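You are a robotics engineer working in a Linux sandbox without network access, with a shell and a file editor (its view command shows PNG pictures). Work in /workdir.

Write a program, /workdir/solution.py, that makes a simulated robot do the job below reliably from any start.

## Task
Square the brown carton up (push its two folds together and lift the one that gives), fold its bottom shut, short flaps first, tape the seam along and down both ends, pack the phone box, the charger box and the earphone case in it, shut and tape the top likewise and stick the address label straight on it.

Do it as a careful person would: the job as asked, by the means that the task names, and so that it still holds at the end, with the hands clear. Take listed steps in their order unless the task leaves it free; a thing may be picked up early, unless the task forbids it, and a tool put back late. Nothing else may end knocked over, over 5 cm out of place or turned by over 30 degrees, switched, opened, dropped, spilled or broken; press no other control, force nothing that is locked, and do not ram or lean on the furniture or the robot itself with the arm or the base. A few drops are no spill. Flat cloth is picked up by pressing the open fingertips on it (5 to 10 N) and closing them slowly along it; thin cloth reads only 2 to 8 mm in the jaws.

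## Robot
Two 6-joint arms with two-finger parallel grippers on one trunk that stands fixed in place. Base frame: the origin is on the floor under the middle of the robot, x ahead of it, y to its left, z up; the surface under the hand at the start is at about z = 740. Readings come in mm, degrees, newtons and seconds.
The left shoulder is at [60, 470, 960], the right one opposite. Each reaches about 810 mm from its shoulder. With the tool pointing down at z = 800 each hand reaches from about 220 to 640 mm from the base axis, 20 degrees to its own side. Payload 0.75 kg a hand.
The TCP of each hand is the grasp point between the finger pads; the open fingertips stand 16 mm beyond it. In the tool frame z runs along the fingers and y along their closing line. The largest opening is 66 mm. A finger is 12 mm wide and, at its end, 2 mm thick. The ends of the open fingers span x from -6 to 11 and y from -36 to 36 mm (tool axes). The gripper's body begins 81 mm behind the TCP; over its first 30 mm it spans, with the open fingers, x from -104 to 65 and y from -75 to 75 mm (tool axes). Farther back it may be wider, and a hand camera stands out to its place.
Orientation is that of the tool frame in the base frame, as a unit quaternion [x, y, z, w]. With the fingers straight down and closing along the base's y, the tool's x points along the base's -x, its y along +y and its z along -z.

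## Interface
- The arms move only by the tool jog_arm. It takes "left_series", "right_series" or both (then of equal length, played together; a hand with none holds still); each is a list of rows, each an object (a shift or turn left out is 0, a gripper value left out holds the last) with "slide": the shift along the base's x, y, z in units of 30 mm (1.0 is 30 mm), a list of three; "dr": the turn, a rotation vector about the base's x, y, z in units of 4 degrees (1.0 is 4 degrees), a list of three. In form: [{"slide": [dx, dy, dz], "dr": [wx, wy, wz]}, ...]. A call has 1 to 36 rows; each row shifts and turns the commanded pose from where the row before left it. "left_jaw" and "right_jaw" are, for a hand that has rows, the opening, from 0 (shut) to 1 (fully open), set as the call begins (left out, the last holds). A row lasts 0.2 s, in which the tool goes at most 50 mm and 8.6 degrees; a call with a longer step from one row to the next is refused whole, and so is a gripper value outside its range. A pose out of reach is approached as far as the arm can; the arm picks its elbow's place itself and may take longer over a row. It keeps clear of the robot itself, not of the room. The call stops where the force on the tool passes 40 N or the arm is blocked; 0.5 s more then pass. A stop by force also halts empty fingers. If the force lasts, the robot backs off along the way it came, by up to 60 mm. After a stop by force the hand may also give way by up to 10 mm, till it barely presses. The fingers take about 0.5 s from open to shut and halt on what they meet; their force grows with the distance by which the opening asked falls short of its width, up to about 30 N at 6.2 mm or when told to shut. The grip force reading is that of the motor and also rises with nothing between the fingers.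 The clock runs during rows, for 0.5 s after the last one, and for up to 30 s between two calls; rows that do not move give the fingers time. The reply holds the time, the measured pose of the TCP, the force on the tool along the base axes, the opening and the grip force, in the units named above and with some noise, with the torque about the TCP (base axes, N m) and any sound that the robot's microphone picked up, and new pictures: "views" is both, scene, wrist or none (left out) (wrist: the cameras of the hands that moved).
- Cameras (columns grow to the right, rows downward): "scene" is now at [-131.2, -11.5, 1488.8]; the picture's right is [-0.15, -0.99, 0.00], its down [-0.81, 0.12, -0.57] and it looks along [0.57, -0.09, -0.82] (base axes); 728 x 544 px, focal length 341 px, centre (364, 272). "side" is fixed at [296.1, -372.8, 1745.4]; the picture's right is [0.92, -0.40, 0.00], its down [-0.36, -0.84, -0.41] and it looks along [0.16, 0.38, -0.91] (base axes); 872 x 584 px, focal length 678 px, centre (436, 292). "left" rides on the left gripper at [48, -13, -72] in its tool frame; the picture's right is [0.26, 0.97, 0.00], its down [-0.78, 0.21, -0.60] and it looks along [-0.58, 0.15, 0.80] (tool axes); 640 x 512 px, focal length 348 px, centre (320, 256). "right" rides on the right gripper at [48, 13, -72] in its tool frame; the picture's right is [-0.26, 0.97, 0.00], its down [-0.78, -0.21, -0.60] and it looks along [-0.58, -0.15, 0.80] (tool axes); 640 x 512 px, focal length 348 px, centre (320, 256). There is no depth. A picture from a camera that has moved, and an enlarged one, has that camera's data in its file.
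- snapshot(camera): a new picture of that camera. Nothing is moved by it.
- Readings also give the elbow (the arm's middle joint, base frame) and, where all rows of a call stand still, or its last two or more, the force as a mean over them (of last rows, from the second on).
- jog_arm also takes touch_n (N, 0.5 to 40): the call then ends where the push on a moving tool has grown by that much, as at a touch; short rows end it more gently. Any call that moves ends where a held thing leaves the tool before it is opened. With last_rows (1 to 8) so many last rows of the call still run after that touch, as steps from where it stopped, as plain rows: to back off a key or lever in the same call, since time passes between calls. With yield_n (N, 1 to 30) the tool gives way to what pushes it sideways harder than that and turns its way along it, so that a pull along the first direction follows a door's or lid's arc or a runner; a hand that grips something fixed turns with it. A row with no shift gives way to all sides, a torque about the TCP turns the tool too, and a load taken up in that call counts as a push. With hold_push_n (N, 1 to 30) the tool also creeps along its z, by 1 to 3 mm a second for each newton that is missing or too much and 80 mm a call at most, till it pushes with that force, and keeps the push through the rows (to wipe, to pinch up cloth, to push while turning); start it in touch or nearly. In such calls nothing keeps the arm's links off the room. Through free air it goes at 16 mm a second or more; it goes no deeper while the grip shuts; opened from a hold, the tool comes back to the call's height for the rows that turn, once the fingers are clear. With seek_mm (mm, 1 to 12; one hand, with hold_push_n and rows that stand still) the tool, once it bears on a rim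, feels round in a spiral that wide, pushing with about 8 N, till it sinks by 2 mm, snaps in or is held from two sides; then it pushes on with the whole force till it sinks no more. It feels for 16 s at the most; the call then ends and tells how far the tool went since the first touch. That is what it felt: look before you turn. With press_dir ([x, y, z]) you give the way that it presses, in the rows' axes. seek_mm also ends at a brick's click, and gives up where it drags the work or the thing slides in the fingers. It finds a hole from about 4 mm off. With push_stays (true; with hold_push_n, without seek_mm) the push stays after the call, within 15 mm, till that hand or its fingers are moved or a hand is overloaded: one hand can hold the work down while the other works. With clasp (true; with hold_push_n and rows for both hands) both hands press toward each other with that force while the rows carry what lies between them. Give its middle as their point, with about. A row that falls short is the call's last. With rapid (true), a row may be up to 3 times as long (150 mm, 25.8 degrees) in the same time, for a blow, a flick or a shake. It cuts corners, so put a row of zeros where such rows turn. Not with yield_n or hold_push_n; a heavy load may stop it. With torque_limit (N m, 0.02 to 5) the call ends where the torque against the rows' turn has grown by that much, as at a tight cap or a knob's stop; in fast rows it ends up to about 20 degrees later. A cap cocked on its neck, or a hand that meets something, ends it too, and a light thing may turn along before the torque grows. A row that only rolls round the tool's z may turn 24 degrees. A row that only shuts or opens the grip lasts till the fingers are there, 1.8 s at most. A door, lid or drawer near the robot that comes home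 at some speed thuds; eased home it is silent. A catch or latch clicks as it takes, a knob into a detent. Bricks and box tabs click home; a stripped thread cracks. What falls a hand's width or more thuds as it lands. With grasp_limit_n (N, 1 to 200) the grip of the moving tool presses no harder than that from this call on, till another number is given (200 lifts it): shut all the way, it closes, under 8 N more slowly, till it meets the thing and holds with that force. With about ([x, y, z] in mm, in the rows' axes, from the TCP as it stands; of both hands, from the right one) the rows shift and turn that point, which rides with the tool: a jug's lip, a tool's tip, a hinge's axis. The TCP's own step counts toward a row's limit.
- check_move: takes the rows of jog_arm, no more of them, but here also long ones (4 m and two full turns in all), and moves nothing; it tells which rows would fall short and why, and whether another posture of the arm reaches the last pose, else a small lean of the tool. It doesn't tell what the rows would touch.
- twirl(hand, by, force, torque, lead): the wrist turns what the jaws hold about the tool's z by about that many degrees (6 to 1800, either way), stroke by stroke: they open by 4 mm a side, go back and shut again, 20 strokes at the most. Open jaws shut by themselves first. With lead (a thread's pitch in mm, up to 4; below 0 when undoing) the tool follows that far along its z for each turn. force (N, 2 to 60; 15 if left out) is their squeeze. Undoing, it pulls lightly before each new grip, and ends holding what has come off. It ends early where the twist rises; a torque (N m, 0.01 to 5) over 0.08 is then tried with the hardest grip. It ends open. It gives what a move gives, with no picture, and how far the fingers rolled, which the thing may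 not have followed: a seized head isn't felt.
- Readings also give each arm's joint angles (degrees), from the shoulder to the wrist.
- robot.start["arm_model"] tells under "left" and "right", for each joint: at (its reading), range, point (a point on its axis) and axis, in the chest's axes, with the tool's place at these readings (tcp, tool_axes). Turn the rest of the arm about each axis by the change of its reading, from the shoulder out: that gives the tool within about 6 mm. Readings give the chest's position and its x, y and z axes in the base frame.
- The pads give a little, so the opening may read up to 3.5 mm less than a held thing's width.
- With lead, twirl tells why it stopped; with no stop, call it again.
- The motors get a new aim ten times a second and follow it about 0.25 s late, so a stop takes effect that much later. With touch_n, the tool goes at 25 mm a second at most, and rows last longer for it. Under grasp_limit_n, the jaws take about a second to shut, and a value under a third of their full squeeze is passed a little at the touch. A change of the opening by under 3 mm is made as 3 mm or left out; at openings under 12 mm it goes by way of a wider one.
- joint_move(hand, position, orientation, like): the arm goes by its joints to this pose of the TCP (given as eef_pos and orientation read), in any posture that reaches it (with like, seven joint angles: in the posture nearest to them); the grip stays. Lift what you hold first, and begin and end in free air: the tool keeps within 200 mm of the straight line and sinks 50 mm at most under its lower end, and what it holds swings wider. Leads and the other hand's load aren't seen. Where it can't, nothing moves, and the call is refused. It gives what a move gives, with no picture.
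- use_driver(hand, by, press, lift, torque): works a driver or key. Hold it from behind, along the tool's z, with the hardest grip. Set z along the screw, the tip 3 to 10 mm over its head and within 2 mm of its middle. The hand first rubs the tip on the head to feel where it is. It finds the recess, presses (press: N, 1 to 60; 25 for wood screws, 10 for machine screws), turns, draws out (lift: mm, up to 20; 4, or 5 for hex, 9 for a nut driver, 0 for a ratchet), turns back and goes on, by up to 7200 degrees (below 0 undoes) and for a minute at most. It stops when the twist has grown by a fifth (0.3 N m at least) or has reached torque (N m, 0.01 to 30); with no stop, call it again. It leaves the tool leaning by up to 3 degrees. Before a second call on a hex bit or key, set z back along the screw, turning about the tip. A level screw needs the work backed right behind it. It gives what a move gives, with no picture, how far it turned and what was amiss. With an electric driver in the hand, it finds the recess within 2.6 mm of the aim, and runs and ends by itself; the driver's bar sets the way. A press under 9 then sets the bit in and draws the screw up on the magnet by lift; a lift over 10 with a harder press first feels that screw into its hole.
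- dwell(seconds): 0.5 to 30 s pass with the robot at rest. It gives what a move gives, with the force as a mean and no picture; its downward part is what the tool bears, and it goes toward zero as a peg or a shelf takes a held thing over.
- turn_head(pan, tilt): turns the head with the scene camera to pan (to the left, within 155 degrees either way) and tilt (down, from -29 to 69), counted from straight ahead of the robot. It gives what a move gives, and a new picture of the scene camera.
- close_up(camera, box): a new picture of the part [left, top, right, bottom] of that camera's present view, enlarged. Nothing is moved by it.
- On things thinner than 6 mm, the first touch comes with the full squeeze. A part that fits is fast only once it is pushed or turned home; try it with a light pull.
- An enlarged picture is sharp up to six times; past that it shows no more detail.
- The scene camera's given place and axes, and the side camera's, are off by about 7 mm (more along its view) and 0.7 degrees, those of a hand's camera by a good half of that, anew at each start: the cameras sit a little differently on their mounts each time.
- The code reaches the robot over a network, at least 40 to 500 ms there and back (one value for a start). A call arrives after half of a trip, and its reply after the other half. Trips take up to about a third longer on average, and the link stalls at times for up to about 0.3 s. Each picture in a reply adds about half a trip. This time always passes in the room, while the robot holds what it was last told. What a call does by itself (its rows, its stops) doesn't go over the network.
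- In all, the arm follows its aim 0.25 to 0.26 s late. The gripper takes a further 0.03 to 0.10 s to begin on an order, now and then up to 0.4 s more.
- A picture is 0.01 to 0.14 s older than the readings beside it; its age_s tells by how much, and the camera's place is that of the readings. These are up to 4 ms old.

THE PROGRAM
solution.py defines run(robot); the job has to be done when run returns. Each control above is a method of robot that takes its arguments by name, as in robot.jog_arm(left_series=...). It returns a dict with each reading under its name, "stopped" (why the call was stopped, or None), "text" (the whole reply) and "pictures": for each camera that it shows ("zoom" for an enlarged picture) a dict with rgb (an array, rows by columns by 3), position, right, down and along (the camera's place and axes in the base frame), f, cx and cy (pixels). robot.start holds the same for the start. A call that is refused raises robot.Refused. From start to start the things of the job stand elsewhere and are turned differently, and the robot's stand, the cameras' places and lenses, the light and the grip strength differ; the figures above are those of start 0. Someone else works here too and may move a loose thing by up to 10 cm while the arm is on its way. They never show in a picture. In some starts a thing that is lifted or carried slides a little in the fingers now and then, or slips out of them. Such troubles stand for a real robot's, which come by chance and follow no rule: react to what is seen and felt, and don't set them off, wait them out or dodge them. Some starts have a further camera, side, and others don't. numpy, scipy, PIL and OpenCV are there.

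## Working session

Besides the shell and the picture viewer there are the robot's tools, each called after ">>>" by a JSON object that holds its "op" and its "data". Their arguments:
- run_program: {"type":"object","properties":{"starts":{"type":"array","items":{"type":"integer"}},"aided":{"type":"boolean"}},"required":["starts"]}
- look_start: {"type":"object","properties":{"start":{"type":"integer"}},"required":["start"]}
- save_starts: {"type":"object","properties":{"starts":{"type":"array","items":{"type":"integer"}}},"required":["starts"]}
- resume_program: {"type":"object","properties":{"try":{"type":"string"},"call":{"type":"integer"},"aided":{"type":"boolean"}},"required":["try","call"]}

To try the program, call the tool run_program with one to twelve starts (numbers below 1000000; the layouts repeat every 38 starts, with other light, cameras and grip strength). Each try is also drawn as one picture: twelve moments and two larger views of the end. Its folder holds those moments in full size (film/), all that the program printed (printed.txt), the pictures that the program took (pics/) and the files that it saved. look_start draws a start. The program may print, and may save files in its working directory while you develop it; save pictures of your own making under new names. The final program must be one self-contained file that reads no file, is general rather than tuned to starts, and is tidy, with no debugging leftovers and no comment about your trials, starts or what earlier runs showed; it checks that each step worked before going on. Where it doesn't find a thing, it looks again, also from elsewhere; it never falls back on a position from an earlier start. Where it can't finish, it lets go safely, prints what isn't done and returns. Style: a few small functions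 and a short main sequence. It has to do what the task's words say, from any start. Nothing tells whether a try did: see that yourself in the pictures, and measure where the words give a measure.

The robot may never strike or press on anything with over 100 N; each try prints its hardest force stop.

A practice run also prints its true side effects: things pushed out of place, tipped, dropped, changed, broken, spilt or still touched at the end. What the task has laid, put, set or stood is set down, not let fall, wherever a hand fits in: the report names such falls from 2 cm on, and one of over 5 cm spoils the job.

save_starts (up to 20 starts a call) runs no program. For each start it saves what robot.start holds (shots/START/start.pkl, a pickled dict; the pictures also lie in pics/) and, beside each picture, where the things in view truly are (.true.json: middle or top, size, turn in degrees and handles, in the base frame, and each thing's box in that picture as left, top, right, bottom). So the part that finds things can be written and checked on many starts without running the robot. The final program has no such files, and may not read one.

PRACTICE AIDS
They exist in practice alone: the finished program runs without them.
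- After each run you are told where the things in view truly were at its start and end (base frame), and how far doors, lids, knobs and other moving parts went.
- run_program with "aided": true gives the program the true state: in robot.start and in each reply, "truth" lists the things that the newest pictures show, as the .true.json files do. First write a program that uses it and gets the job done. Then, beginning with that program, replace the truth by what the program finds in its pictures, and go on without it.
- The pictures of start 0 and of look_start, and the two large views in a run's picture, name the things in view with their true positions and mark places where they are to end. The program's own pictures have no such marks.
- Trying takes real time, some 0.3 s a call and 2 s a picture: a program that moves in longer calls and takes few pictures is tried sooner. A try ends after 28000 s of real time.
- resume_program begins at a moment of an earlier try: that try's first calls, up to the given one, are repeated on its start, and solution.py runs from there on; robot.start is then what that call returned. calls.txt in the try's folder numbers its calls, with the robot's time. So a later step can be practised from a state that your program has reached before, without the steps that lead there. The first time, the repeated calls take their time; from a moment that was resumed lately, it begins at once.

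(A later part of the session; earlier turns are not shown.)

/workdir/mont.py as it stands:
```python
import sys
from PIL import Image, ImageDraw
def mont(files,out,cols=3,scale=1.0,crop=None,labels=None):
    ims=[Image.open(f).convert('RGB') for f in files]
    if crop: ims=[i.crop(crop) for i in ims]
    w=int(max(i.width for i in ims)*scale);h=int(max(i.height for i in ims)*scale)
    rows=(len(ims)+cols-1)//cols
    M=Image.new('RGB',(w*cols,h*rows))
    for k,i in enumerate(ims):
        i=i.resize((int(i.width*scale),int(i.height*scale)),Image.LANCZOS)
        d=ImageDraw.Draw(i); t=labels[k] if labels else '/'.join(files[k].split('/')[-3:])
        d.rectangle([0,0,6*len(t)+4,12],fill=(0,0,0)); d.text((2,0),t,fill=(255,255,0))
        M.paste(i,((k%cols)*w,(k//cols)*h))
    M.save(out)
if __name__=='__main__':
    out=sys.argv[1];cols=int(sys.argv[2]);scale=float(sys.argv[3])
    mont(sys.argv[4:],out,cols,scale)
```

```bash
cd /workdir; cat > tab.py <<'E'
import json,glob,pickle,numpy as np
def truth(s):
    T={}
    for f in glob.glob(f'shots/{s}/pics/*.true.json'):
        for t in json.load(open(f))['things']: T[t['name']]=t
    return T
if __name__=='__main__':
  for s in range(38):
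    T=truth(s)
    for n in ['blue tape gun','brown carton','dust brush']:
        if n in T:
            t=dict(T[n]); t.pop('box',None); t.pop('name'); print(s,n,t)
E
python3 tab.py | cut -c1-260
python3 -c "
from mont import mont
mont([f'shots/{i}/pics/000_side.png' for i in (15,37,8,21,26,34,35,22,17)],'tmp/a.png',3,0.65)
"
```

```text
1 brown carton {'centre': [386.0, -165.0, 742.0], 'size': [220.0, 96.0, 4.0], 'yaw': -80.0, 'tilt': 0, 'foot_top_z': [740.0, 743.0]}
2 brown carton {'centre': [352.0, -118.0, 742.0], 'size': [220.0, 96.0, 4.0], 'yaw': -75.0, 'tilt': 0, 'foot_top_z': [740.0, 743.0]}
3 brown carton {'centre': [414.0, -165.0, 742.0], 'size': [220.0, 96.0, 4.0], 'yaw': -112.0, 'tilt': 0, 'foot_top_z': [740.0, 743.0]}
4 brown carton {'centre': [435.0, -110.0, 742.0], 'size': [220.0, 96.0, 4.0], 'yaw': -86.0, 'tilt': 0, 'foot_top_z': [740.0, 743.0]}
5 brown carton {'centre': [453.0, -129.0, 742.0], 'size': [220.0, 96.0, 4.0], 'yaw': -84.0, 'tilt': 0, 'foot_top_z': [740.0, 743.0]}
7 brown carton {'centre': [413.0, -63.0, 742.0], 'size': [220.0, 96.0, 4.0], 'yaw': -54.0, 'tilt': 0, 'foot_top_z': [740.0, 743.0]}
8 brown carton {'centre': [512.0, -218.0, 742.0], 'size': [220.0, 96.0, 4.0], 'yaw': -83.0, 'tilt': 0, 'foot_top_z': [740.0, 743.0]}
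9 brown carton {'centre': [458.0, -107.0, 742.0], 'size': [220.0, 96.0, 4.0], 'yaw': -61.0, 'tilt': 0, 'foot_top_z': [740.0, 743.0]}
10 brown carton {'centre': [398.0, -93.0, 742.0], 'size': [220.0, 96.0, 4.0], 'yaw': -99.0, 'tilt': 0, 'foot_top_z': [740.0, 743.0]}
11 brown carton {'centre': [480.0, -85.0, 742.0], 'size': [220.0, 96.0, 4.0], 'yaw': -117.0, 'tilt': 0, 'foot_top_z': [740.0, 743.0]}
12 brown carton {'centre': [430.0, -95.0, 742.0], 'size': [220.0, 96.0, 4.0], 'yaw': -90.0, 'tilt': 0, 'foot_top_z': [740.0, 743.0]}
13 brown carton {'centre': [396.0, -171.0, 742.0], 'size': [220.0, 96.0, 4.0], 'yaw': -106.0, 'tilt': 0, 'foot_top_z': [740.0, 743.0]}
14 brown carton {'centre': [373.0, -137.0, 742.0], 'size': [220.0, 96.0, 4.0], 'yaw': -83.0, 'tilt': 0, 'foot_top_z': [740.0, 743.0]}
16 blue tape gun {'centre': [474.0, -463.0, 769.0], 'size': [307.0, 125.0, 58.0], 'yaw': 17.0, 'tilt': 0, 'foot_top_z': [740.0, 798.0], 'handles': [[390.0, -507.0, 769.0]]}
16 brown carton {'centre': [415.0, -134.0, 742.0], 'size': [220.0, 96.0, 4.0], 'yaw': -73.0, 'tilt': 0, 'foot_top_z': [740.0, 743.0]}
17 dust brush {'centre': [418.0, 902.0, 790.0], 'size': [23.0, 23.0, 100.0], 'yaw': -90.0, 'tilt': 0, 'foot_top_z': [740.0, 840.0]}
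18 brown carton {'centre': [430.0, -90.0, 742.0], 'size': [220.0, 96.0, 4.0], 'yaw': -114.0, 'tilt': 0, 'foot_top_z': [740.0, 743.0]}
19 brown carton {'centre': [470.0, -66.0, 742.0], 'size': [220.0, 96.0, 4.0], 'yaw': -89.0, 'tilt': 0, 'foot_top_z': [740.0, 743.0]}
20 brown carton {'centre': [465.0, -99.0, 742.0], 'size': [220.0, 96.0, 4.0], 'yaw': -91.0, 'tilt': 0, 'foot_top_z': [740.0, 743.0]}
21 brown carton {'centre': [423.0, -97.0, 742.0], 'size': [220.0, 96.0, 4.0], 'yaw': -73.0, 'tilt': 0, 'foot_top_z': [740.0, 743.0]}
22 brown carton {'centre': [430.0, -195.0, 742.0], 'size': [220.0, 96.0, 4.0], 'yaw': -90.0, 'tilt': 0, 'foot_top_z': [740.0, 743.0]}
23 brown carton {'centre': [445.0, -123.0, 742.0], 'size': [220.0, 96.0, 4.0], 'yaw': -102.0, 'tilt': 0, 'foot_top_z': [740.0, 743.0]}
25 blue tape gun {'centre': [464.0, -543.0, 769.0], 'size': [307.0, 125.0, 58.0], 'yaw': 5.0, 'tilt': 0, 'foot_top_z': [740.0, 798.0], 'handles': [[372.0, -568.0, 769.0]]}
25 brown carton {'centre': [430.0, -145.0, 742.0], 'size': [220.0, 96.0, 4.0], 'yaw': -90.0, 'tilt': 0, 'foot_top_z': [740.0, 743.0]}
27 blue tape gun {'centre': [461.0, -437.0, 769.0], 'size': [307.0, 125.0, 58.0], 'yaw': 21.0, 'tilt': 0, 'foot_top_z': [740.0, 798.0], 'handles': [[380.0, -487.0, 769.0]]}
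27 brown carton {'centre': [420.0, -95.0, 742.0], 'size': [220.0, 96.0, 4.0], 'yaw': -94.0, 'tilt': 0, 'foot_top_z': [740.0, 743.0]}
28 blue tape gun {'centre': [492.0, -484.0, 769.0], 'size': [307.0, 125.0, 58.0], 'yaw': 8.0, 'tilt': 0, 'foot_top_z': [740.0, 798.0], 'handles': [[401.0, -514.0, 769.0]]}
28 brown carton {'centre': [353.0, -135.0, 742.0], 'size': [220.0, 96.0, 4.0], 'yaw': -77.0, 'tilt': 0, 'foot_top_z': [740.0, 743.0]}
29 blue tape gun {'centre': [514.0, -543.0, 769.0], 'size': [307.0, 125.0, 58.0], 'yaw': 5.0, 'tilt': 0, 'foot_top_z': [740.0, 798.0], 'handles': [[422.0, -568.0, 769.0]]}
29 brown carton {'centre': [480.0, -145.0, 742.0], 'size': [220.0, 96.0, 4.0], 'yaw': -90.0, 'tilt': 0, 'foot_top_z': [740.0, 743.0]}
30 brown carton {'centre': [430.0, -145.0, 742.0], 'size': [220.0, 96.0, 4.0], 'yaw': -90.0, 'tilt': 0, 'foot_top_z': [740.0, 743.0]}
31 brown carton {'centre': [442.0, -114.0, 742.0], 'size': [220.0, 96.0, 4.0], 'yaw': -107.0, 'tilt': 0, 'foot_top_z': [740.0, 743.0]}
32 blue tape gun {'centre': [480.0, -426.0, 769.0], 'size': [307.0, 125.0, 58.0], 'yaw': 17.0, 'tilt': 0, 'foot_top_z': [740.0, 798.0], 'handles': [[396.0, -469.0, 769.0]]}
32 brown carton {'centre': [439.0, -91.0, 742.0], 'size': [220.0, 96.0, 4.0], 'yaw': -67.0, 'tilt': 0, 'foot_top_z': [740.0, 743.0]}
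34 brown carton {'centre': [430.0, -195.0, 742.0], 'size': [220.0, 96.0, 4.0], 'yaw': -90.0, 'tilt': 0, 'foot_top_z': [740.0, 743.0]}
35 blue tape gun {'centre': [534.0, -552.0, 769.0], 'size': [307.0, 125.0, 58.0], 'yaw': -6.0, 'tilt': 0, 'foot_top_z': [740.0, 798.0], 'handles': [[439.0, -560.0, 769.0]]}
35 brown carton {'centre': [509.0, -182.0, 742.0], 'size': [220.0, 96.0, 4.0], 'yaw': -70.0, 'tilt': 0, 'foot_top_z': [740.0, 743.0]}
36 brown carton {'centre': [454.0, -115.0, 742.0], 'size': [220.0, 96.0, 4.0], 'yaw': -103.0, 'tilt': 0, 'foot_top_z': [740.0, 743.0]}
37 brown carton {'centre': [380.0, -246.0, 742.0], 'size': [220.0, 96.0, 4.0], 'yaw': 7.0, 'tilt': 0, 'foot_top_z': [740.0, 743.0]}
```

View /workdir/tmp/a.png

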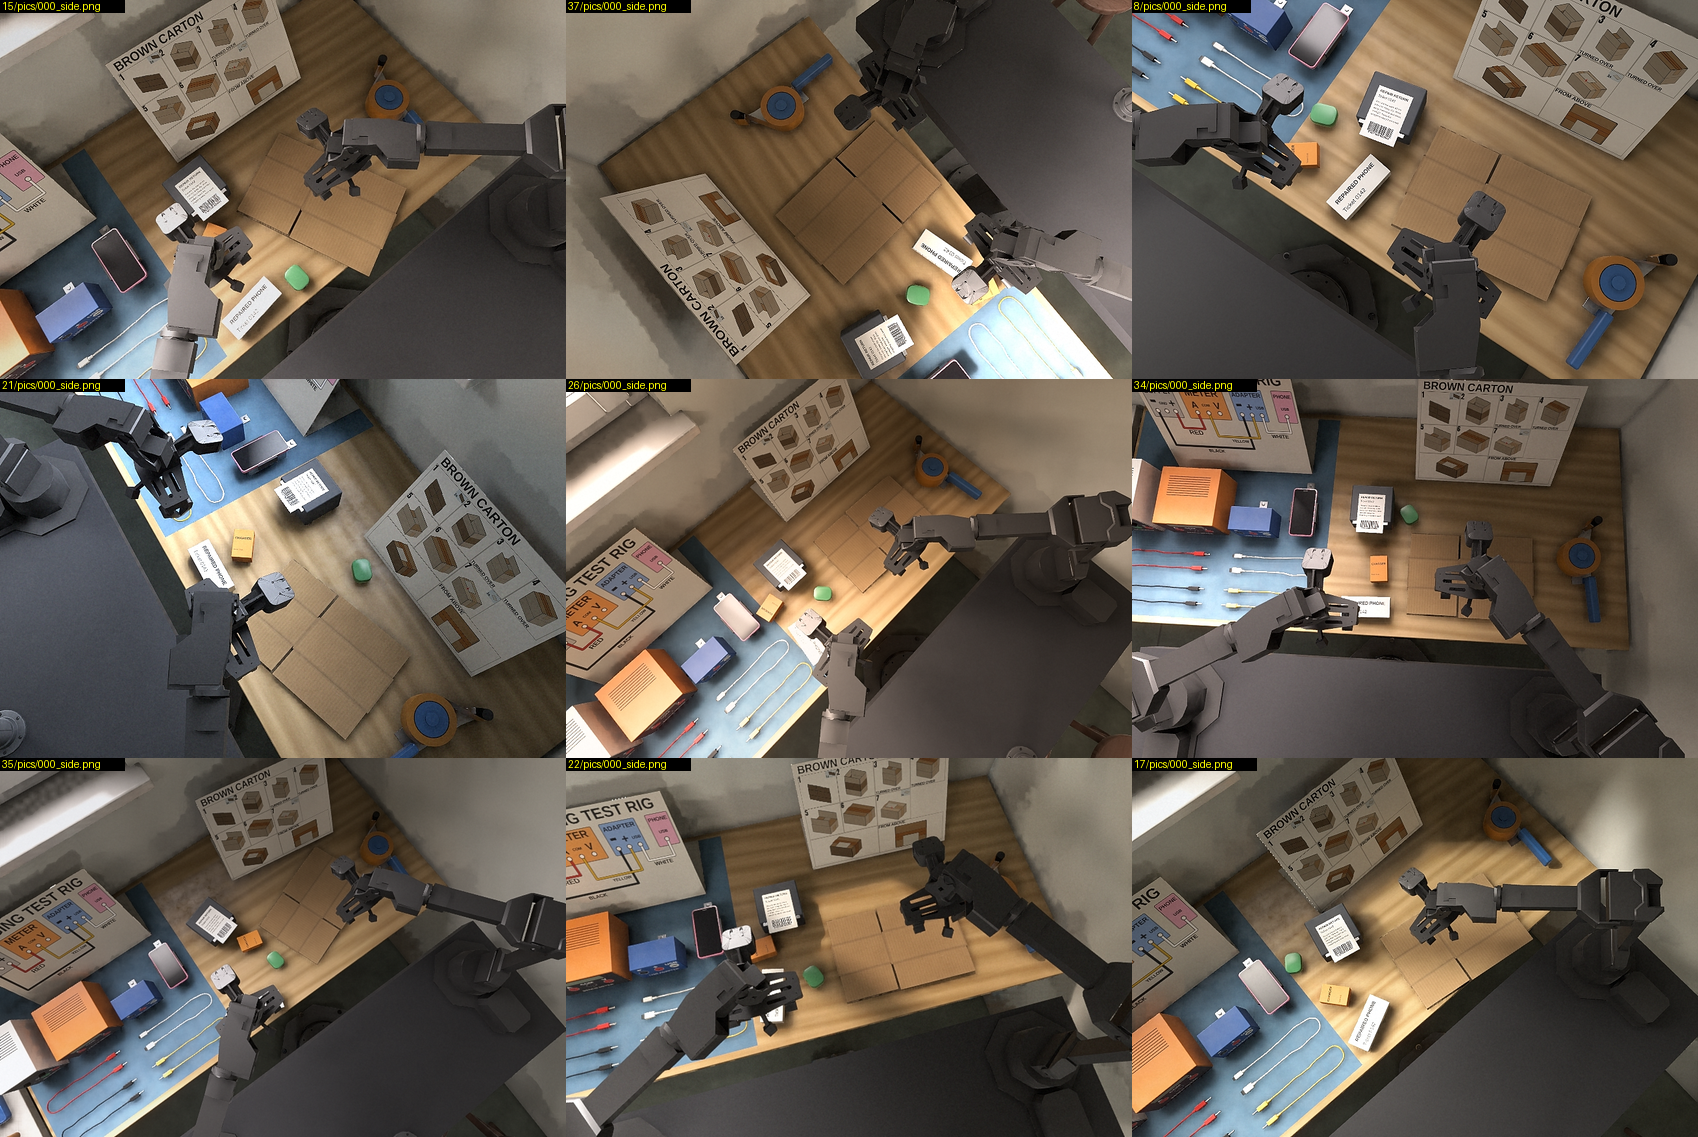

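```bash
cd /workdir; cat > solution.py <<'E'
import numpy as np, json
from scipy.spatial.transform import Rotation as Rot
from PIL import Image
def run(robot):
    r=robot.start
    print([t['name'] for t in r.get('truth',[])] if isinstance(r.get('truth'),list) else r.get('truth'))
    def rows(d,n,w=(0,0,0)): return [{'slide':[x/30/n for x in d],'dr':[x/4/n for x in w]} for _ in range(n)]
    r=robot.jog_arm(left_series=rows((-50,200,50),8),right_series=rows((-50,-150,50),8),views='both'); print(r['text'])
    print(r.keys())
    r=robot.turn_head(pan=-15,tilt=40); print(r['text'])
    p=r['pictures']['scene']
    def proj(p,X):
        d=np.array(X)-p['position']; return p['cx']+p['f']*(d@p['right'])/(d@p['along']),p['cy']+p['f']*(d@p['down'])/(d@p['along'])
    for X,h in (((720,-280,860),85),((464,-543,770),70),((585,80,800),40),((388,-145,750),90)):
        u,v=proj(p,X)
        r=robot.close_up(camera='scene',box=[int(u-h),int(v-h),int(u+h),int(v+h)]); print(r['text'])
    p=robot.start['pictures']['side']
    for X,h in (((464,-543,770),120),((585,80,800),70)):
        u,v=proj(p,X)
        try: r=robot.close_up(camera='side',box=[int(max(0,u-h)),int(max(0,v-h)),int(min(872,u+h)),int(min(584,v+h))]); print(r['text'])
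        except Exception as e: print(e)
    print(json.dumps(r.get('truth')))
E
```

```text
(no output)
```

>>> {"op": "run_program", "data": {"starts": [25], "aided": true}}

```text
start 25: the program ran to its end; ended at 8 s after 8 calls; force stops 0; side effects: none; picture: runs/004_start25/film.png
truly, at the start (base frame, mm): brown carton middle [430.0, -145.0, 742.0], turned -90.0 degrees; phone box middle [320.0, 80.0, 757.0], turned -88.0 degrees; brown carton inside top [388.0, -145.0, 818.0], turned -90.0 degrees; charger box middle [396.0, 152.0, 757.0], turned 4.0 degrees; earphone case middle [604.0, -40.0, 752.0], turned -114.0 degrees; address label middle [585.0, 80.0, 815.0], turned -90.0 degrees; brown carton back wall middle [430.0, -295.0, 751.0], turned to 178.0 degrees (shut 90.0, open 0.0); brown carton back top flap middle [516.0, -295.0, 751.0], turned to 0.0 degrees (shut 90.0, open 0.0); brown carton back bottom flap middle [344.0, -295.0, 751.0], turned to 0.0 degrees (shut 90.0, open 0.0); brown carton front top flap middle [516.0, -145.0, 742.0], turned to 0.0 degrees (shut 90.0, open 0.0); brown carton left wall middle [430.0, -110.0, 748.0], turned to 2.0 degrees (shut 90.0, open 0.0); brown carton left top flap middle [512.0, -110.0, 748.0], turned to 0.0 degrees (shut 90.0, open 0.0); brown carton front bottom flap middle [344.0, -145.0, 742.0], turned to 0.0 degrees (shut 90.0, open 0.0); brown carton left bottom flap middle [348.0, -110.0, 748.0], turned to 0.0 degrees (shut 90.0, open 0.0); blue tape gun middle [464.0, -543.0, 769.0], turned 5.0 degrees; yellow test lead middle [325.0, 336.0, 743.0]
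truly, at the end (base frame, mm): brown carton middle [430.0, -145.0, 742.0], turned -90.0 degrees; phone box middle [320.0, 80.0, 757.0], turned -88.0 degrees; brown carton inside top [388.0, -145.0, 818.0], turned -90.0 degrees; charger box middle [396.0, 152.0, 757.0], turned 4.0 degrees; earphone case middle [604.0, -40.0, 752.0], turned -114.0 degrees; address label middle [585.0, 80.0, 815.0], turned -90.0 degrees; blue tape gun middle [464.0, -543.0, 769.0], turned 5.0 degrees; brown carton back wall middle [430.0, -295.0, 751.0], turned to 178.0 degrees (shut 90.0, open 0.0); brown carton back bottom flap middle [344.0, -295.0, 751.0], turned to 0.0 degrees (shut 90.0, open 0.0); yellow test lead middle [325.0, 336.0, 743.0]; brown carton back top flap middle [516.0, -295.0, 751.0], turned to 0.0 degrees (shut 90.0, open 0.0); yellow banana plug middle [303.0, 483.0, 746.0], turned 0.0 degrees; white test lead middle [430.0, 339.0, 742.0]; yellow banana plug middle [347.0, 483.0, 746.0], turned 0.0 degrees; white usb plug middle [408.0, 481.0, 744.0], turned 0.0 degrees; white usb plug middle [452.0, 481.0, 744.0], turned 0.0 degrees
truly, parts that move: brown carton back wall turns from 90 (shut) to 0 (open) degrees: 178 at the start, 178 to 178 on the way, 178 at the end; brown carton back top flap turns from 90 (shut) to 0 (open) degrees: 0 at the start, 0 to 0 on the way, 0 at the end; brown carton back bottom flap turns from 90 (shut) to 0 (open) degrees: 0 at the start, 0 to 0 on the way, 0 at the end; brown carton front top flap turns from 90 (shut) to 0 (open) degrees: 0 at the start, 0 to 0 on the way, 0 at the end; brown carton left wall turns from 90 (shut) to 0 (open) degrees: 2 at the start, 2 to 2 on the way, 2 at the end; brown carton left top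 flap turns from 90 (shut) to 0 (open) degrees: 0 at the start, 0 to 0 on the way, 0 at the end; brown carton front bottom flap turns from 90 (shut) to 0 (open) degrees: 0 at the start, 0 to 0 on the way, 0 at the end; brown carton left bottom flap turns from 90 (shut) to 0 (open) degrees: 0 at the start, 0 to 0 on the way, 0 at the end
6.0, 4.0], "yaw": -90.0, "tilt": 0, "foot_top_z": [740.0, 743.0]}, {"name": "phone box", "centre": [320.0, 80.0, 757.0], "size": [140.0, 58.0, 34.0], "yaw": -88.0, "tilt": 0, "foot_top_z": [740.0, 774.0]}, {"name": "brown carton inside", "top": [388.0, -145.0, 818.0], "size": [208.0, 138.0], "yaw": -90.0}, {"name": "charger box", "centre": [396.0, 152.0, 757.0], "size": [50.0, 75.0, 34.0], "yaw": 4.0, "tilt": 0, "foot_top_z": [740.0, 774.0]}, {"name": "earphone case", "centre": [604.0, -40.0, 752.0], "size": [46.0, 58.0, 24.0], "yaw": -114.0, "tilt": 0, "foot_top_z": [740.0, 764.0]}, {"name": "address label", "centre": [585.0, 80.0, 815.0], "size": [76.0, 114.0, 0.0], "yaw": -90.0, "tilt": 0, "foot_top_z": [814.0, 816.0]}, {"name": "blue tape gun", "centre": [464.0, -543.0, 769.0], "size": [307.0, 125.0, 58.0], "yaw": 5.0, "tilt": 0, "foot_top_z": [740.0, 798.0], "handles": [[372.0, -568.0, 769.0]]}, {"name": "brown carton back wall", "centre": [430.0, -295.0, 751.0], "moves": "turns", "axis": [-1.0, 0.0, 0.0], "pivot": [430.0, -405.0, 749.0], "now": 178.0, "shut_open": [90.0, 0.0]}, {"name": "brown carton back bottom flap", "centre": [344.0, -295.0, 751.0], "handles": [[314.0, -331.0, 751.0]], "moves": "turns", "axis": [0.0, -1.0, 0.0], "pivot": [382.0, -295.0, 751.0], "now": 0.0, "shut_open": [90.0, 0.0]}, {"name": "yellow test lead", "centre": [325.0, 336.0, 743.0], "corners": [[303.0, 452.0, 746.0], [308.0, 240.0, 742.0], [344.0, 238.0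, 742.0], [347.0, 452.0, 746.0]], "top_z": 746.0}, {"name": "brown carton back top flap", "centre": [516.0, -295.0, 751.0], "handles": [[546.0, -295.0, 751.0]], "moves": "turns", "axis": [0.0, 1.0, 0.0], "pivot": [478.0, -295.0, 751.0], "now": 0.0, "shut_open": [90.0, 0.0]}, {"name": "yellow banana plug", "centre": [303.0, 483.0, 746.0], "size": [12.0, 12.0, 47.0], "yaw": 0.0, "tilt": 90, "foot_top_z": [740.0, 752.0]}, {"name": "white test lead", "centre": [430.0, 339.0, 742.0], "corners": [[408.0, 456.0, 744.0], [410.0, 242.0, 742.0], [443.0, 239.0, 742.0], [452.0, 458.0, 744.0]], "top_z": 744.0}, {"name": "yellow banana plug", "centre": [347.0, 483.0, 746.0], "size": [12.0, 12.0, 47.0], "yaw": 0.0, "tilt": 90, "foot_top_z": [740.0, 752.0]}, {"name": "white usb plug", "centre": [408.0, 481.0, 744.0], "size": [16.0, 8.0, 35.0], "yaw": 0.0, "tilt": 90, "foot_top_z": [740.0, 748.0]}, {"name": "white usb plug", "centre": [452.0, 481.0, 744.0], "size": [12.0, 8.0, 30.0], "yaw": 0.0, "tilt": 90, "foot_top_z": [740.0, 748.0]}]
```

```bash
cd /workdir; ls -R runs/004_start25 | head -60; head -c 5000 runs/004_start25/printed.txt; cat runs/004_start25/calls.txt
```

```text
runs/004_start25:
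calls.txt
film
film.png
pics
printed.txt
solution.py

runs/004_start25/film:
00_0s.png
01_0s.png
02_2s.png
03_2s.png
04_2s.png
05_2s.png
06_5s.png
07_5s.png
08_5s.png
09_5s.png
10_8s.png
11_8s.png

runs/004_start25/pics:
000_left.json
000_left.png
000_right.json
000_right.png
000_scene.json
000_scene.png
000_side.json
000_side.png
001_left.json
001_left.png
001_right.json
001_right.png
001_scene.json
001_scene.png
002_scene.json
002_scene.png
003_zoom.json
003_zoom.png
004_zoom.json
004_zoom.png
005_zoom.json
005_zoom.png
006_zoom.json
006_zoom.png
007_zoom.json
007_zoom.png
008_zoom.json
008_zoom.png
['brown carton', 'phone box', 'brown carton inside', 'charger box', 'earphone case', 'address label', 'brown carton back wall', 'brown carton back top flap', 'brown carton back bottom flap', 'brown carton front top flap', 'brown carton left wall', 'brown carton left top flap', 'brown carton front bottom flap', 'brown carton left bottom flap', 'blue tape gun', 'yellow test lead']
time: 2.4
left_eef_pos: [281.7, 323.6, 1059.3]
left_orientation: [0.001, 1.0, 0.003, -0.003]
left_wrist_force: [5.0, -4.2, 0.5]
left_wrist_torque: [-0.15, -0.19, -0.01]
left_width: 66.1
left_grip_force: 0.0
left_joint angles: [33.4, -17.3, 0.0, 108.2, 0.0, 89.6, 33.3]
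left_elbow: [33.1, 488.1, 1263.7]
right_eef_pos: [412.2, -421.6, 1024.3]
right_orientation: [-0.001, 1.0, -0.002, -0.006]
right_wrist_force: [9.6, 1.5, 1.6]
right_wrist_torque: [0.01, -0.2, 0.0]
right_width: 66.1
right_grip_force: 0.1
right_joint angles: [7.9, 0.1, 0.0, 96.7, -0.1, 83.9, 7.7]
right_elbow: [120.1, -462.0, 1260.1]
left joints allow a turn about the tool's z of: [200.0, -140.0]
right joints allow a turn about the tool's z of: [160.0, -180.0]
chest position: [-0.2, -0.1, 960.0]
chest axes: [[1.0, 0.0, 0.0], [0.0, 1.0, 0.0], [0.0, 0.0, 1.0]]
head pan, tilt: [-21.7, 65.6]
dict_keys(['stopped', 'text', 'time', 'left_eef_pos', 'left_orientation', 'left_wrist_force', 'left_wrist_torque', 'left_width', 'left_grip_force', 'left_joint angles', 'left_elbow', 'right_eef_pos', 'right_orientation', 'right_wrist_force', 'right_wrist_torque', 'right_width', 'right_grip_force', 'right_joint angles', 'right_elbow', "left joints allow a turn about the tool's z of", "right joints allow a turn about the tool's z of", 'chest position', 'chest axes', 'head pan, tilt', 'truth', 'pictures'])
time: 4.6
left_eef_pos: [280.9, 324.5, 1059.8]
left_orientation: [0.002, 1.0, 0.003, -0.004]
left_wrist_force: [4.8, -3.9, 1.7]
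left_wrist_torque: [-0.13, -0.13, 0.01]
left_width: 66.1
left_grip_force: 0.0
left_joint angles: [33.4, -17.5, 0.0, 108.4, 0.0, 89.8, 33.2]
left_elbow: [31.9, 488.0, 1264.0]
right_eef_pos: [410.8, -421.6, 1024.3]
right_orientation: [-0.002, 1.0, -0.002, -0.008]
right_wrist_force: [6.6, 0.9, -0.7]
right_wrist_torque: [0.03, -0.18, 0.0]
right_width: 66.1
right_grip_force: 0.0
right_joint angles: [7.9, 0.0, 0.0, 96.8, -0.1, 84.1, 7.7]
right_elbow: [118.8, -462.1, 1259.9]
chest position: [-0.2, -0.1, 960.0]
chest axes: [[1.0, 0.0, 0.0], [0.0, 1.0, 0.0], [0.0, 0.0, 1.0]]
head pan, tilt: [-14.9, 40.0]
3.20 times; it has an f, cx and cy of its own
3.89 times; it has an f, cx and cy of its own
6.80 times; it has an f, cx and cy of its own
3.02 times; it has an f, cx and cy of its own
2.43 times; it has an f, cx and cy of its own
4.17 times; it has an f, cx and cy of its own
[{"name": "brown carton", "centre": [430.0, -145.0, 742.0], "size": [220.0, 96.0, 4.0], "yaw": -90.0, "tilt": 0, "foot_top_z": [740.0, 743.0]}, {"name": "phone box", "centre": [320.0, 80.0, 757.0], "size": [140.0, 58.0, 34.0], "yaw": -88.0, "tilt": 0, "foot_top_z": [740.0, 774.0]}, {"name": "brown carton inside", "top": [388.0, -145.0, 818.0], "size": [208.0, 138.0], "yaw": -90.0}, {"name": "charger box", "centre": [396.0, 152.0, 757.0], "size": [50.0, 75.0, 34.0], "yaw": 4.0, "tilt": 0, "foot_top_z": [740.0, 774.0]}, {"name": "earphone case", "centre": [604.0, -40.0, 752.0], "size": [46.0, 58.0, 24.0], "yaw": -114.0, "tilt": 0, "foot_top_z": [740.0, 764.0]}, {"name": "address label", "centre": [585.0, 80.0, 815.0], "size": [76.0, 114.0, 0.0], "yaw": -90.0, "tilt": 0, "foot_top_z": [814.0, 816.0]}, {"name": "blue tape gun", "centre": [464.0, -543.0, 769.0], "size": [307.0, 125.0, 58.0], "yaw": 5.0, "tilt": 0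, "foot_top_z": [740.0, 798.0], "handles": [[372.0, -568.0, 769.0]]}, {"name": "brown carton back wall", "centre": [430.0, -295.0, 751.0], "moves": "turns", "axis": [-1.0, 0.0, 0.0], "pivot": [430.0, -405.0, 749.0], "now": 178.0, "shut_open": [90.0, 0.0]}, {"name": "brown carton back bottom flap", "centre": [344.0, -295.0, 751.0], "handles": [[314.0, -331.0, 751.0]], "moves": "turns", "axis": [0.0, -1.0, 0.0], "pivot": [382.0, -295.0, 751.0], "now": 0.0, "shut_open": [90.0, 0.0]}, {"name": "yellow test lead", "centre": [325.0, 336.0, 743.0], "corners": [[303.0, 452.0, 746.0], [308.0, 240.0, 742.0], [344.0, 238.0, 742.0], [347.0, 452.0, 746.0]], "top_z": 746.0}, {"name": "brown carton back top flap", "centre": [516.0, -295.0, 751.0], "handles": [[546.0, -295.0, 751.0]], "moves": "turns", "axis": [0.0, 1.0, 0.0], "pivot": [478.0, -295.0, 751.0], "now": 0.0, "shut_open": [90.0, 0.0]}, {"name": "yellow banana plug", "centre": [303.0, 483.0, 746.0], "size": [12.0, 12.0, 47.0], "yaw": 0.0, "tilt": 90, "foot_top_z": [740.0, 752.0]}, {"name": "white test lead", "centre": [430.0, 339.0, 742.0], "corners": [[408.0, 456.0, 744.0], [410.0, 242.0, 742.0], [443.0, 239.0, 742.0], [452.0, 458.0, 744.0]], "top_z": 744.0}, {"name": "yellow banana plug", "centre": [347.0, 483.0, 746.0], "size": [12.0, 12.0, 47.0], "yaw"1 2.4 s jog_arm
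2 4.6 s turn_head
3 5.2 s close_up
4 5.8 s close_up
5 6.4 s close_up
6 7.0 s close_up
7 7.5 s close_up
8 8.1 s close_up
```

View /workdir/runs/004_start25/pics/003_zoom.png

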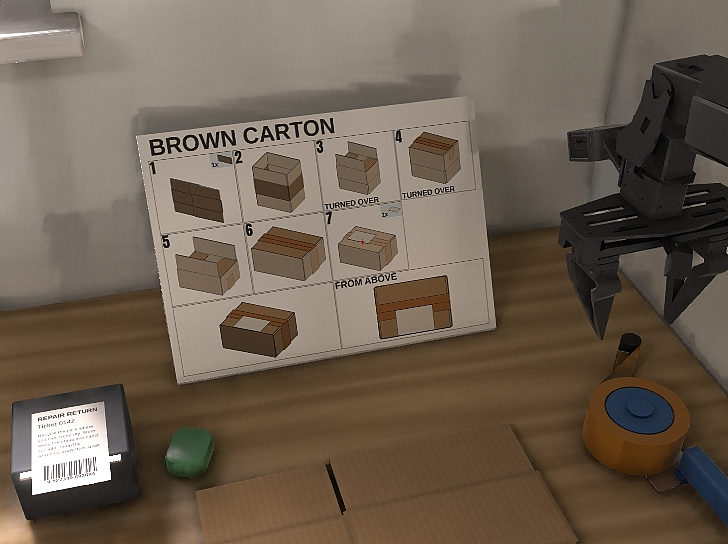

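```bash
cd /workdir; python3 mont.py tmp/a.png 3 0.9 runs/004_start25/pics/00[4-8]_zoom.png runs/004_start25/pics/001_right.png; python3 -c "
from PIL import Image
import glob
for f in sorted(glob.glob('runs/004_start25/*/*zoom.png')+glob.glob('runs/004_start25/film/00*')+['runs/004_start25/film.png']): print(f,Image.open(f).size)"
```

```text
runs/004_start25/film.png (1280, 1000)
runs/004_start25/film/00_0s.png (640, 400)
runs/004_start25/pics/003_zoom.png (728, 544)
runs/004_start25/pics/004_zoom.png (728, 544)
runs/004_start25/pics/005_zoom.png (728, 544)
runs/004_start25/pics/006_zoom.png (728, 544)
runs/004_start25/pics/007_zoom.png (872, 584)
runs/004_start25/pics/008_zoom.png (872, 584)
```

View /workdir/tmp/a.png

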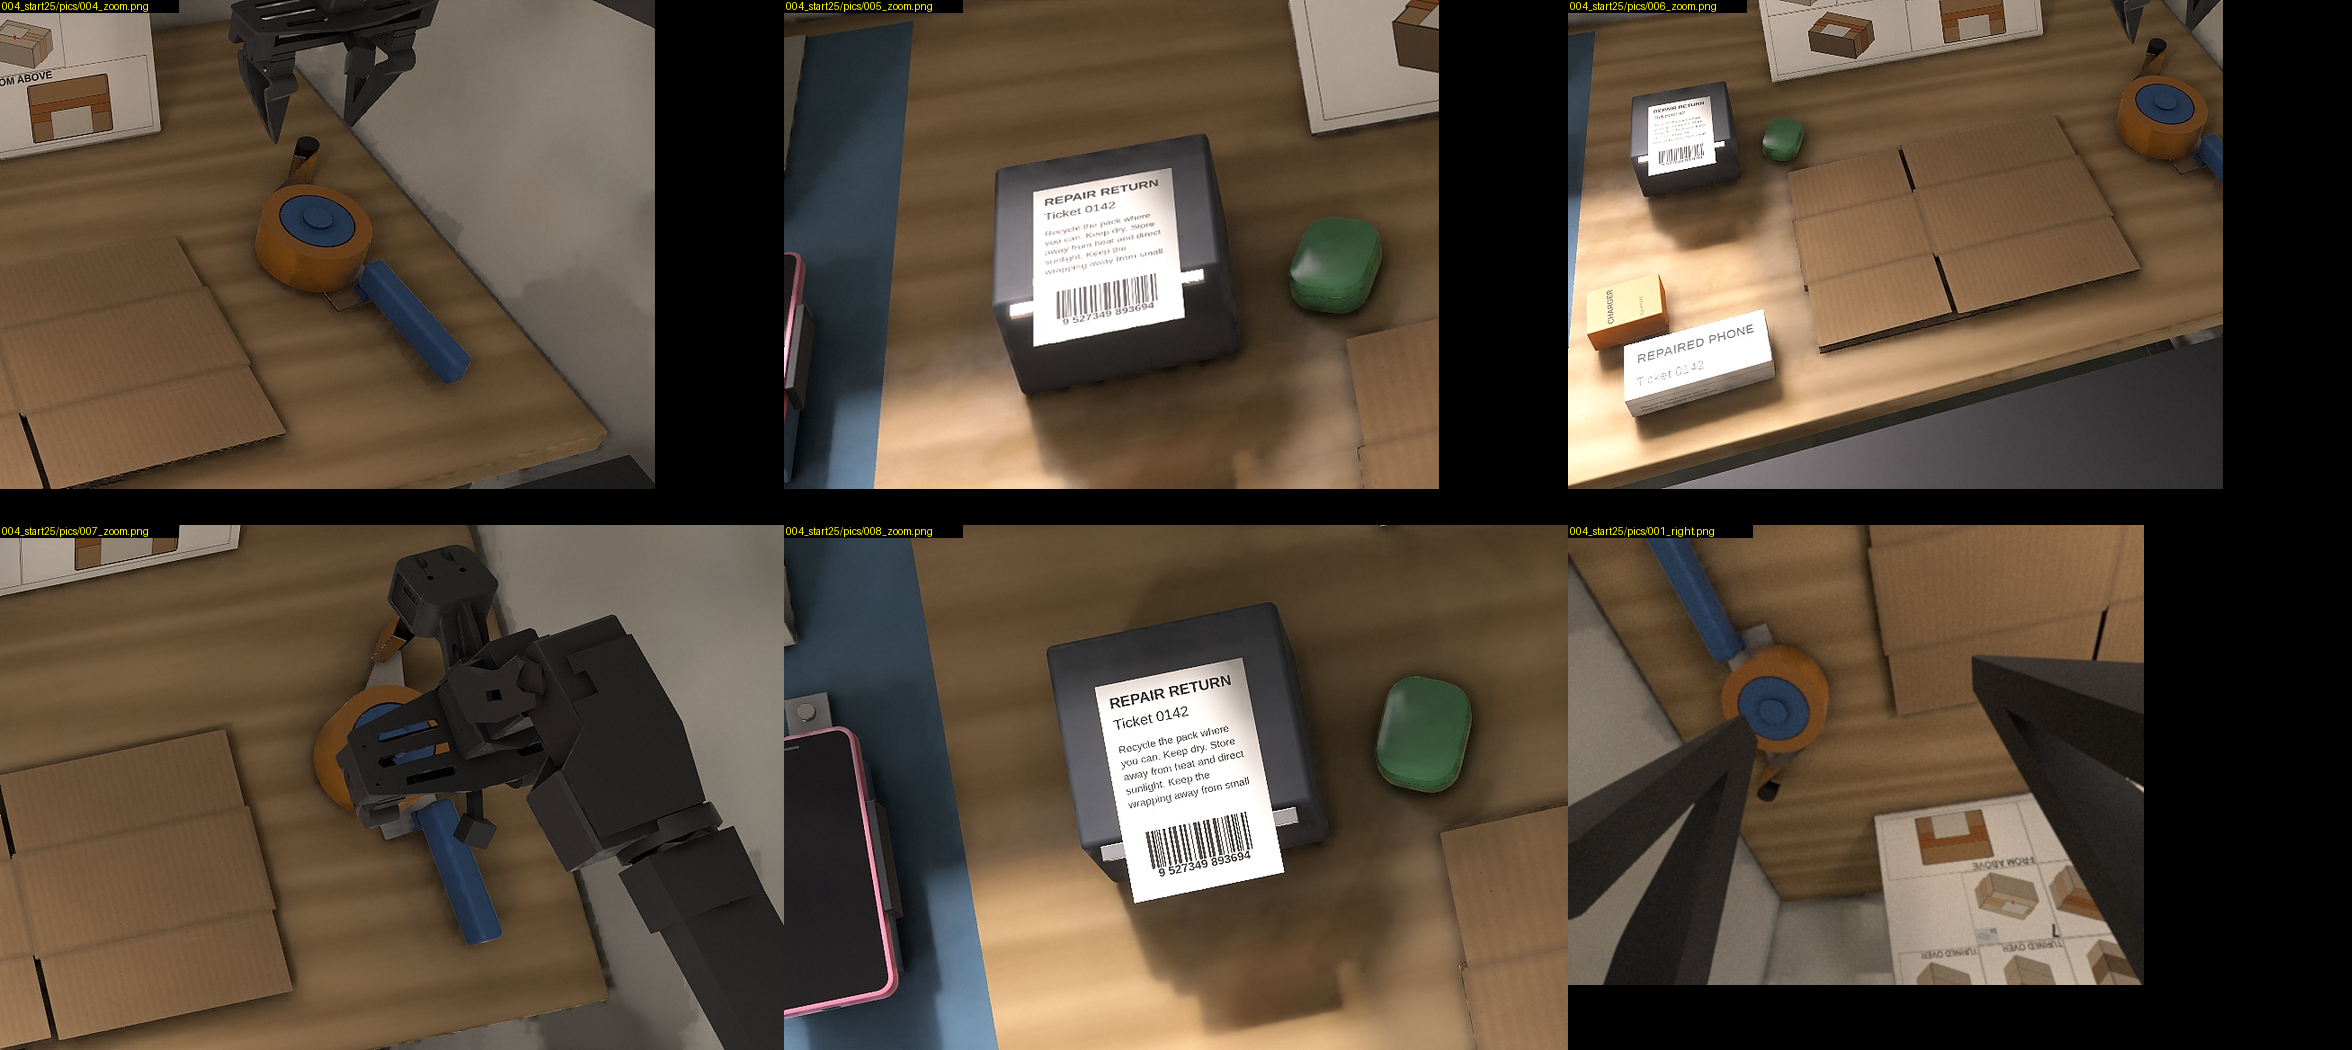

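```bash
cd /workdir; mkdir -p dev; cat > dev/lib.py <<'E'
import numpy as np, json, math, time
import cv2
from scipy.spatial.transform import Rotation as Rot
np.set_printoptions(precision=1,suppress=True,linewidth=200)
A=lambda *x: np.array(x if len(x)>1 else x[0],float)
def unit(v): v=np.array(v,float); return v/np.linalg.norm(v)
def rot(axis,deg): return Rot.from_rotvec(unit(axis)*np.radians(deg)).as_matrix()
def frame(z,y=None,x=None):
    z=unit(z)
    if y is not None:
        y=A(y); y=unit(y-z*(y@z)); x=np.cross(y,z)
    else:
        x=A(x); x=unit(x-z*(x@z)); y=np.cross(z,x)
    return np.c_[x,y,z]
DOWN=frame((0,0,-1),(0,1,0))
X,Y,Z=np.eye(3)
def rvec(R): return np.degrees(Rot.from_matrix(R).as_rotvec())
def proj(p,P):
    d=np.array(P,float)-p['position']; w=d@p['along']
    return np.stack([p['cx']+p['f']*(d@p['right'])/w,p['cy']+p['f']*(d@p['down'])/w],-1)
class Bot:
    def __init__(s,robot):
        s.robot=robot; s.r=robot.start; s.T={}; s.note(robot.start); s.n=0
    def note(s,r):
        if 'left_eef_pos' in r: s.r=r
        if r.get('truth'):
            for t in r['truth']: s.T[t['name'].replace('brown carton ','')]=t
        return r
    def pos(s,h): return A(s.r[h+'_eef_pos'])
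    def R(s,h): return Rot.from_quat(s.r[h+'_orientation']).as_matrix()
    def F(s,h): return A(s.r[h+'_wrist_force'])
    def call(s,name,**k):
        s.n+=1
        return s.note(getattr(s.robot,name)(**k))
    def show(s,tag=''):
        r=s.r
        print(f"[{s.n}] {tag} t={r['time']}",*[f"{h[0].upper()} {s.pos(h)} F{s.F(h)} w{r[h+'_width']}" for h in('left','right')],r['stopped'] or '')
E
cat > mk.sh <<'E'
#!/bin/bash
# usage: mk.sh files... -> solution.py
cd /workdir; cat "$@" > solution.py; python3 -m py_compile solution.py
E
chmod +x mk.sh
cat > dev/e1.py <<'E'
def rows(d,n,w=(0,0,0)): return [{'slide':[float(x)/30/n for x in d],'dr':[float(x)/4/n for x in w]} for _ in range(n)]
def goto(b,h,p,R,**k):
    d=A(p)-b.pos(h); w=rvec(R@b.R(h).T)
    n=int(max(np.linalg.norm(d)/30,np.linalg.norm(w)/7))+1
    r=b.call('jog_arm',**{h+'_series':rows(d,n,w)+rows((0,0,0),2)},**k)
    print('err',b.pos(h)-A(p),rvec(b.R(h)@R.T),r['stopped'],b.r[h+'_joint angles']); return r
def camlook(b,h,C,P,up):
    # put the hand camera at C looking at P
    sy=-1 if h=='left' else 1
    al=unit((-0.58,-0.15*sy,0.80)); 
    Rc=frame(al,x=(-1,0,0)); Rw=frame(A(P)-A(C),x=up)
    R=Rw@Rc.T
    return goto(b,h,A(C)-R@A(48,13*sy,-72),R)
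def run(robot):
    b=Bot(robot); b.show()
    # does a call start from the command or the reading?
    for i in range(4):
        b.call('jog_arm',left_series=rows((0,0,0),2),right_series=rows((0,0,0),2)); b.show('zero')
    for i in range(5):
        b.call('jog_arm',left_series=rows((0,2,0),1),right_series=rows((0,0,-2),1)); b.show('2mm')
    for i in range(5):
        b.call('jog_arm',left_series=rows((0,-2,0),1),right_series=rows((0,0,2),1)); b.show('-2mm')
    goto(b,'left',(280,330,1050),DOWN)
    goto(b,'right',(400,-250,1000),DOWN)
    camlook(b,'right',(480,-280,1020),(720,-280,860),Z)
    b.call('close_up',camera='right',box=[120,60,520,380])
    goto(b,'right',(400,-400,1000),DOWN)
    G=A(540,-530,769)
    camlook(b,'right',G+(-30,20,230),G,X)
    b.call('close_up',camera='right',box=[120,60,520,380])
    b.call('close_up',camera='right',box=[220,230,420,390])
    camlook(b,'right',G+(0,170,120),G,Z)
    b.call('close_up',camera='right',box=[120,60,520,380])
    b.call('close_up',camera='right',box=[220,170,420,330])
    goto(b,'right',(400,-400,1000),DOWN)
    goto(b,'right',(330,-250,1000),DOWN)
    p=robot.start['pictures']['side']
    for P,h in (((464,-543,770),85),((570,-530,770),40)):
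        u,v=proj(p,P)
        b.call('close_up',camera='side',box=[int(max(0,u-h)),int(max(0,v-h)),int(min(872,u+h)),int(min(584,v+h))])
E
./mk.sh dev/lib.py dev/e1.py
```

```text
(no output)
```

>>> {"op": "run_program", "data": {"starts": [25], "aided": true}}

```text
start 25: the program ran to its end; ended at 44 s after 29 calls; force stops 0; side effects: none; picture: runs/005_start25/film.png
truly, at the start (base frame, mm): brown carton middle [430.0, -145.0, 742.0], turned -90.0 degrees; phone box middle [320.0, 80.0, 757.0], turned -88.0 degrees; brown carton inside top [388.0, -145.0, 818.0], turned -90.0 degrees; charger box middle [396.0, 152.0, 757.0], turned 4.0 degrees; earphone case middle [604.0, -40.0, 752.0], turned -114.0 degrees; address label middle [585.0, 80.0, 815.0], turned -90.0 degrees; brown carton back wall middle [430.0, -295.0, 751.0], turned to 178.0 degrees (shut 90.0, open 0.0); brown carton back top flap middle [516.0, -295.0, 751.0], turned to 0.0 degrees (shut 90.0, open 0.0); brown carton back bottom flap middle [344.0, -295.0, 751.0], turned to 0.0 degrees (shut 90.0, open 0.0); brown carton front top flap middle [516.0, -145.0, 742.0], turned to 0.0 degrees (shut 90.0, open 0.0); brown carton left wall middle [430.0, -110.0, 748.0], turned to 2.0 degrees (shut 90.0, open 0.0); brown carton left top flap middle [512.0, -110.0, 748.0], turned to 0.0 degrees (shut 90.0, open 0.0); brown carton front bottom flap middle [344.0, -145.0, 742.0], turned to 0.0 degrees (shut 90.0, open 0.0); brown carton left bottom flap middle [348.0, -110.0, 748.0], turned to 0.0 degrees (shut 90.0, open 0.0); blue tape gun middle [464.0, -543.0, 769.0], turned 5.0 degrees; yellow test lead middle [325.0, 336.0, 743.0]
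truly, at the end (base frame, mm): brown carton middle [430.0, -145.0, 742.0], turned -90.0 degrees; phone box middle [320.0, 80.0, 757.0], turned -88.0 degrees; brown carton inside top [388.0, -145.0, 818.0], turned -90.0 degrees; charger box middle [396.0, 152.0, 757.0], turned 4.0 degrees; earphone case middle [604.0, -40.0, 752.0], turned -114.0 degrees; address label middle [585.0, 80.0, 815.0], turned -90.0 degrees; brown carton back bottom flap middle [344.0, -295.0, 751.0], turned to 0.0 degrees (shut 90.0, open 0.0); brown carton back wall middle [430.0, -295.0, 751.0], turned to 178.0 degrees (shut 90.0, open 0.0); brown carton front bottom flap middle [344.0, -145.0, 742.0], turned to 0.0 degrees (shut 90.0, open 0.0); brown carton left bottom flap middle [348.0, -110.0, 748.0], turned to 0.0 degrees (shut 90.0, open 0.0); yellow test lead middle [325.0, 336.0, 743.0]; brown carton left wall middle [430.0, -110.0, 748.0], turned to 2.0 degrees (shut 90.0, open 0.0); brown carton back top flap middle [516.0, -295.0, 751.0], turned to 0.0 degrees (shut 90.0, open 0.0); yellow banana plug middle [303.0, 483.0, 746.0], turned 0.0 degrees; brown carton front top flap middle [516.0, -145.0, 742.0], turned to 0.0 degrees (shut 90.0, open 0.0); white test lead middle [430.0, 339.0, 742.0]
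truly, parts that move: brown carton back wall turns from 90 (shut) to 0 (open) degrees: 178 at the start, 178 to 178 on the way, 178 at the end; brown carton back top flap turns from 90 (shut) to 0 (open) degrees: 0 at the start, 0 to 0 on the way, 0 at the end; brown carton back bottom flap turns from 90 (shut) to 0 (open) degrees: 0 at the start, 0 to 0 on the way, 0 at the end; brown carton front top flap turns from 90 (shut) to 0 (open) degrees: 0 at the start, 0 to 0 on the way, 0 at the end; brown carton left wall turns from 90 (shut) to 0 (open) degrees: 2 at the start, 2 to 2 on the way, 2 at the end; brown carton left top flap turns from 90 (shut) to 0 (open) degrees: 0 at the start, 0 to 0 on the way, 0 at the end; brown carton front bottom flap turns from 90 (shut) to 0 (open) degrees: 0 at the start, 0 to 0 on the way, 0 at the end; brown carton left bottom flap turns from 90 (shut) to 0 (open) degrees: 0 at the start, 0 to 0 on the way, 0 at the end
[0]  t=0.0 L [ 329.7  126.  1008.3] F[-0.5  0.7  0. ] w66.1 R [ 458.2 -274.1  974.6] F[-0.2  0.1  0.1] w66.1 
[1] zero t=1.2 L [ 329.7  126.  1008.4] F[-1.9  1.5 -1.7] w66.1 R [ 458.6 -273.9  974.1] F[5.1 2.2 2.2] w66.1 
[2] zero t=2.5 L [ 329.7  126.  1008.4] F[-0.9  1.1 -1. ] w66.1 R [ 458.6 -273.8  974.1] F[4.9 2.3 2.5] w66.1 
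[3] zero t=3.8 L [ 329.7  126.  1008.5] F[-0.3  1.7 -0.9] w66.1 R [ 458.5 -273.9  974. ] F[5.  2.9 1.4] w66.1 
[4] zero t=5.1 L [ 329.7  125.9 1008.5] F[-1.   1.2 -0.2] w66.1 R [ 458.4 -273.9  974. ] F[3.7 1.7 1. ] w66.1 
[5] 2mm t=6.2 L [ 329.5  126.2 1008.1] F[ 4.5 -5.5  2.4] w66.1 R [ 458.7 -274.   973.3] F[5.1 1.8 2. ] w66.1 
[6] 2mm t=7.4 L [ 329.5  128.3 1005.6] F[ 5.  -7.6  1.9] w66.1 R [ 458.7 -273.8  971.7] F[4.6 2.  3.6] w66.1 
[7] 2mm t=8.6 L [ 330.6  130.2 1003.9] F[ 6.9 -8.6  2.1] w66.1 R [ 458.7 -273.5  970.7] F[2.6 1.2 1.6] w66.1 
[8] 2mm t=9.7 L [ 330.   132.5 1002.8] F[  7.7 -10.7   2.2] w66.1 R [ 458.5 -273.6  970.6] F[-0.9 -0.3  1.5] w66.1 
[9] 2mm t=10.8 L [ 329.9  133.5 1002.4] F[ 7.7 -9.2  0.9] w66.1 R [ 458.6 -273.5  969.5] F[2.  0.5 3.4] w66.1 
[10] -2mm t=11.9 L [ 330.4  134.  1002.5] F[ 4.4 -5.7  0.7] w66.1 R [ 457.7 -273.9  968.4] F[-2.2 -2.  -1.5] w66.1 
[11] -2mm t=13.0 L [ 330.3  133.8 1002.9] F[-1.7  2.4 -2.7] w66.1 R [ 457.  -274.2  968.4] F[-5.6 -2.7 -1.1] w66.1 
[12] -2mm t=14.2 L [ 330.   131.5 1005.5] F[-3.6  4.9 -2.7] w66.1 R [ 456.6 -274.8  969.3] F[-6.8 -3.3 -3.1] w66.1 
[13] -2mm t=15.3 L [ 329.9  129.9 1006.6] F[-4.7  7.  -4.3] w66.1 R [ 456.6 -274.7  970.6] F[-6.2 -4.  -3.1] w66.1 
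[14] -2mm t=16.5 L [ 330.3  127.8 1008.9] F[-6.2  8.3 -3.8] w66.1 R [ 456.2 -274.9  971.5] F[-3.3 -1.8 -4.4] w66.1 
err [-0.8 -5.   1.9] [-0.2  0.1  0.1] None [33.3, -18.2, 0.0, 110.4, 0.3, 87.8, 33.4]
err [ 2.7  3.1 -1.4] [-0.2  0.1  0. ] None [33.1, 10.5, 0.0, 88.3, -0.2, 81.5, 33.1]
err [-4.  -3.2  4.8] [ 0.5 -0.1 -0.2] None [19.7, 18.3, 0.0, 85.1, 4.4, 53.4, 16.1]
err [ 6.5  2.4 -2. ] [ 0.3 -0.3  0.2] None [11.6, 0.0, 0.0, 102.0, 0.3, 77.7, 11.3]
err [-3.7  0.6  4.2] [-0.1 -0.4 -0.3] None [-7.2, 44.3, 0.0, 53.4, 3.3, 110.1, -2.7]
err [-0.1 -2.5  2.3] [-0.7  0.4  0.1] None [13.3, 31.0, 0.0, 92.1, -26.9, 54.1, 116.5]
err [ 1.4  3.3 -8. ] [ 0.1  1.6 -0.3] None [11.8, 0.6, 0.0, 102.5, 0.5, 78.6, 11.9]
err [-2.3 -4.5  4.2] [-0.2 -0.5  0.3] None [39.1, -2.1, 0.0, 103.2, -0.5, 78.6, 38.8]
```

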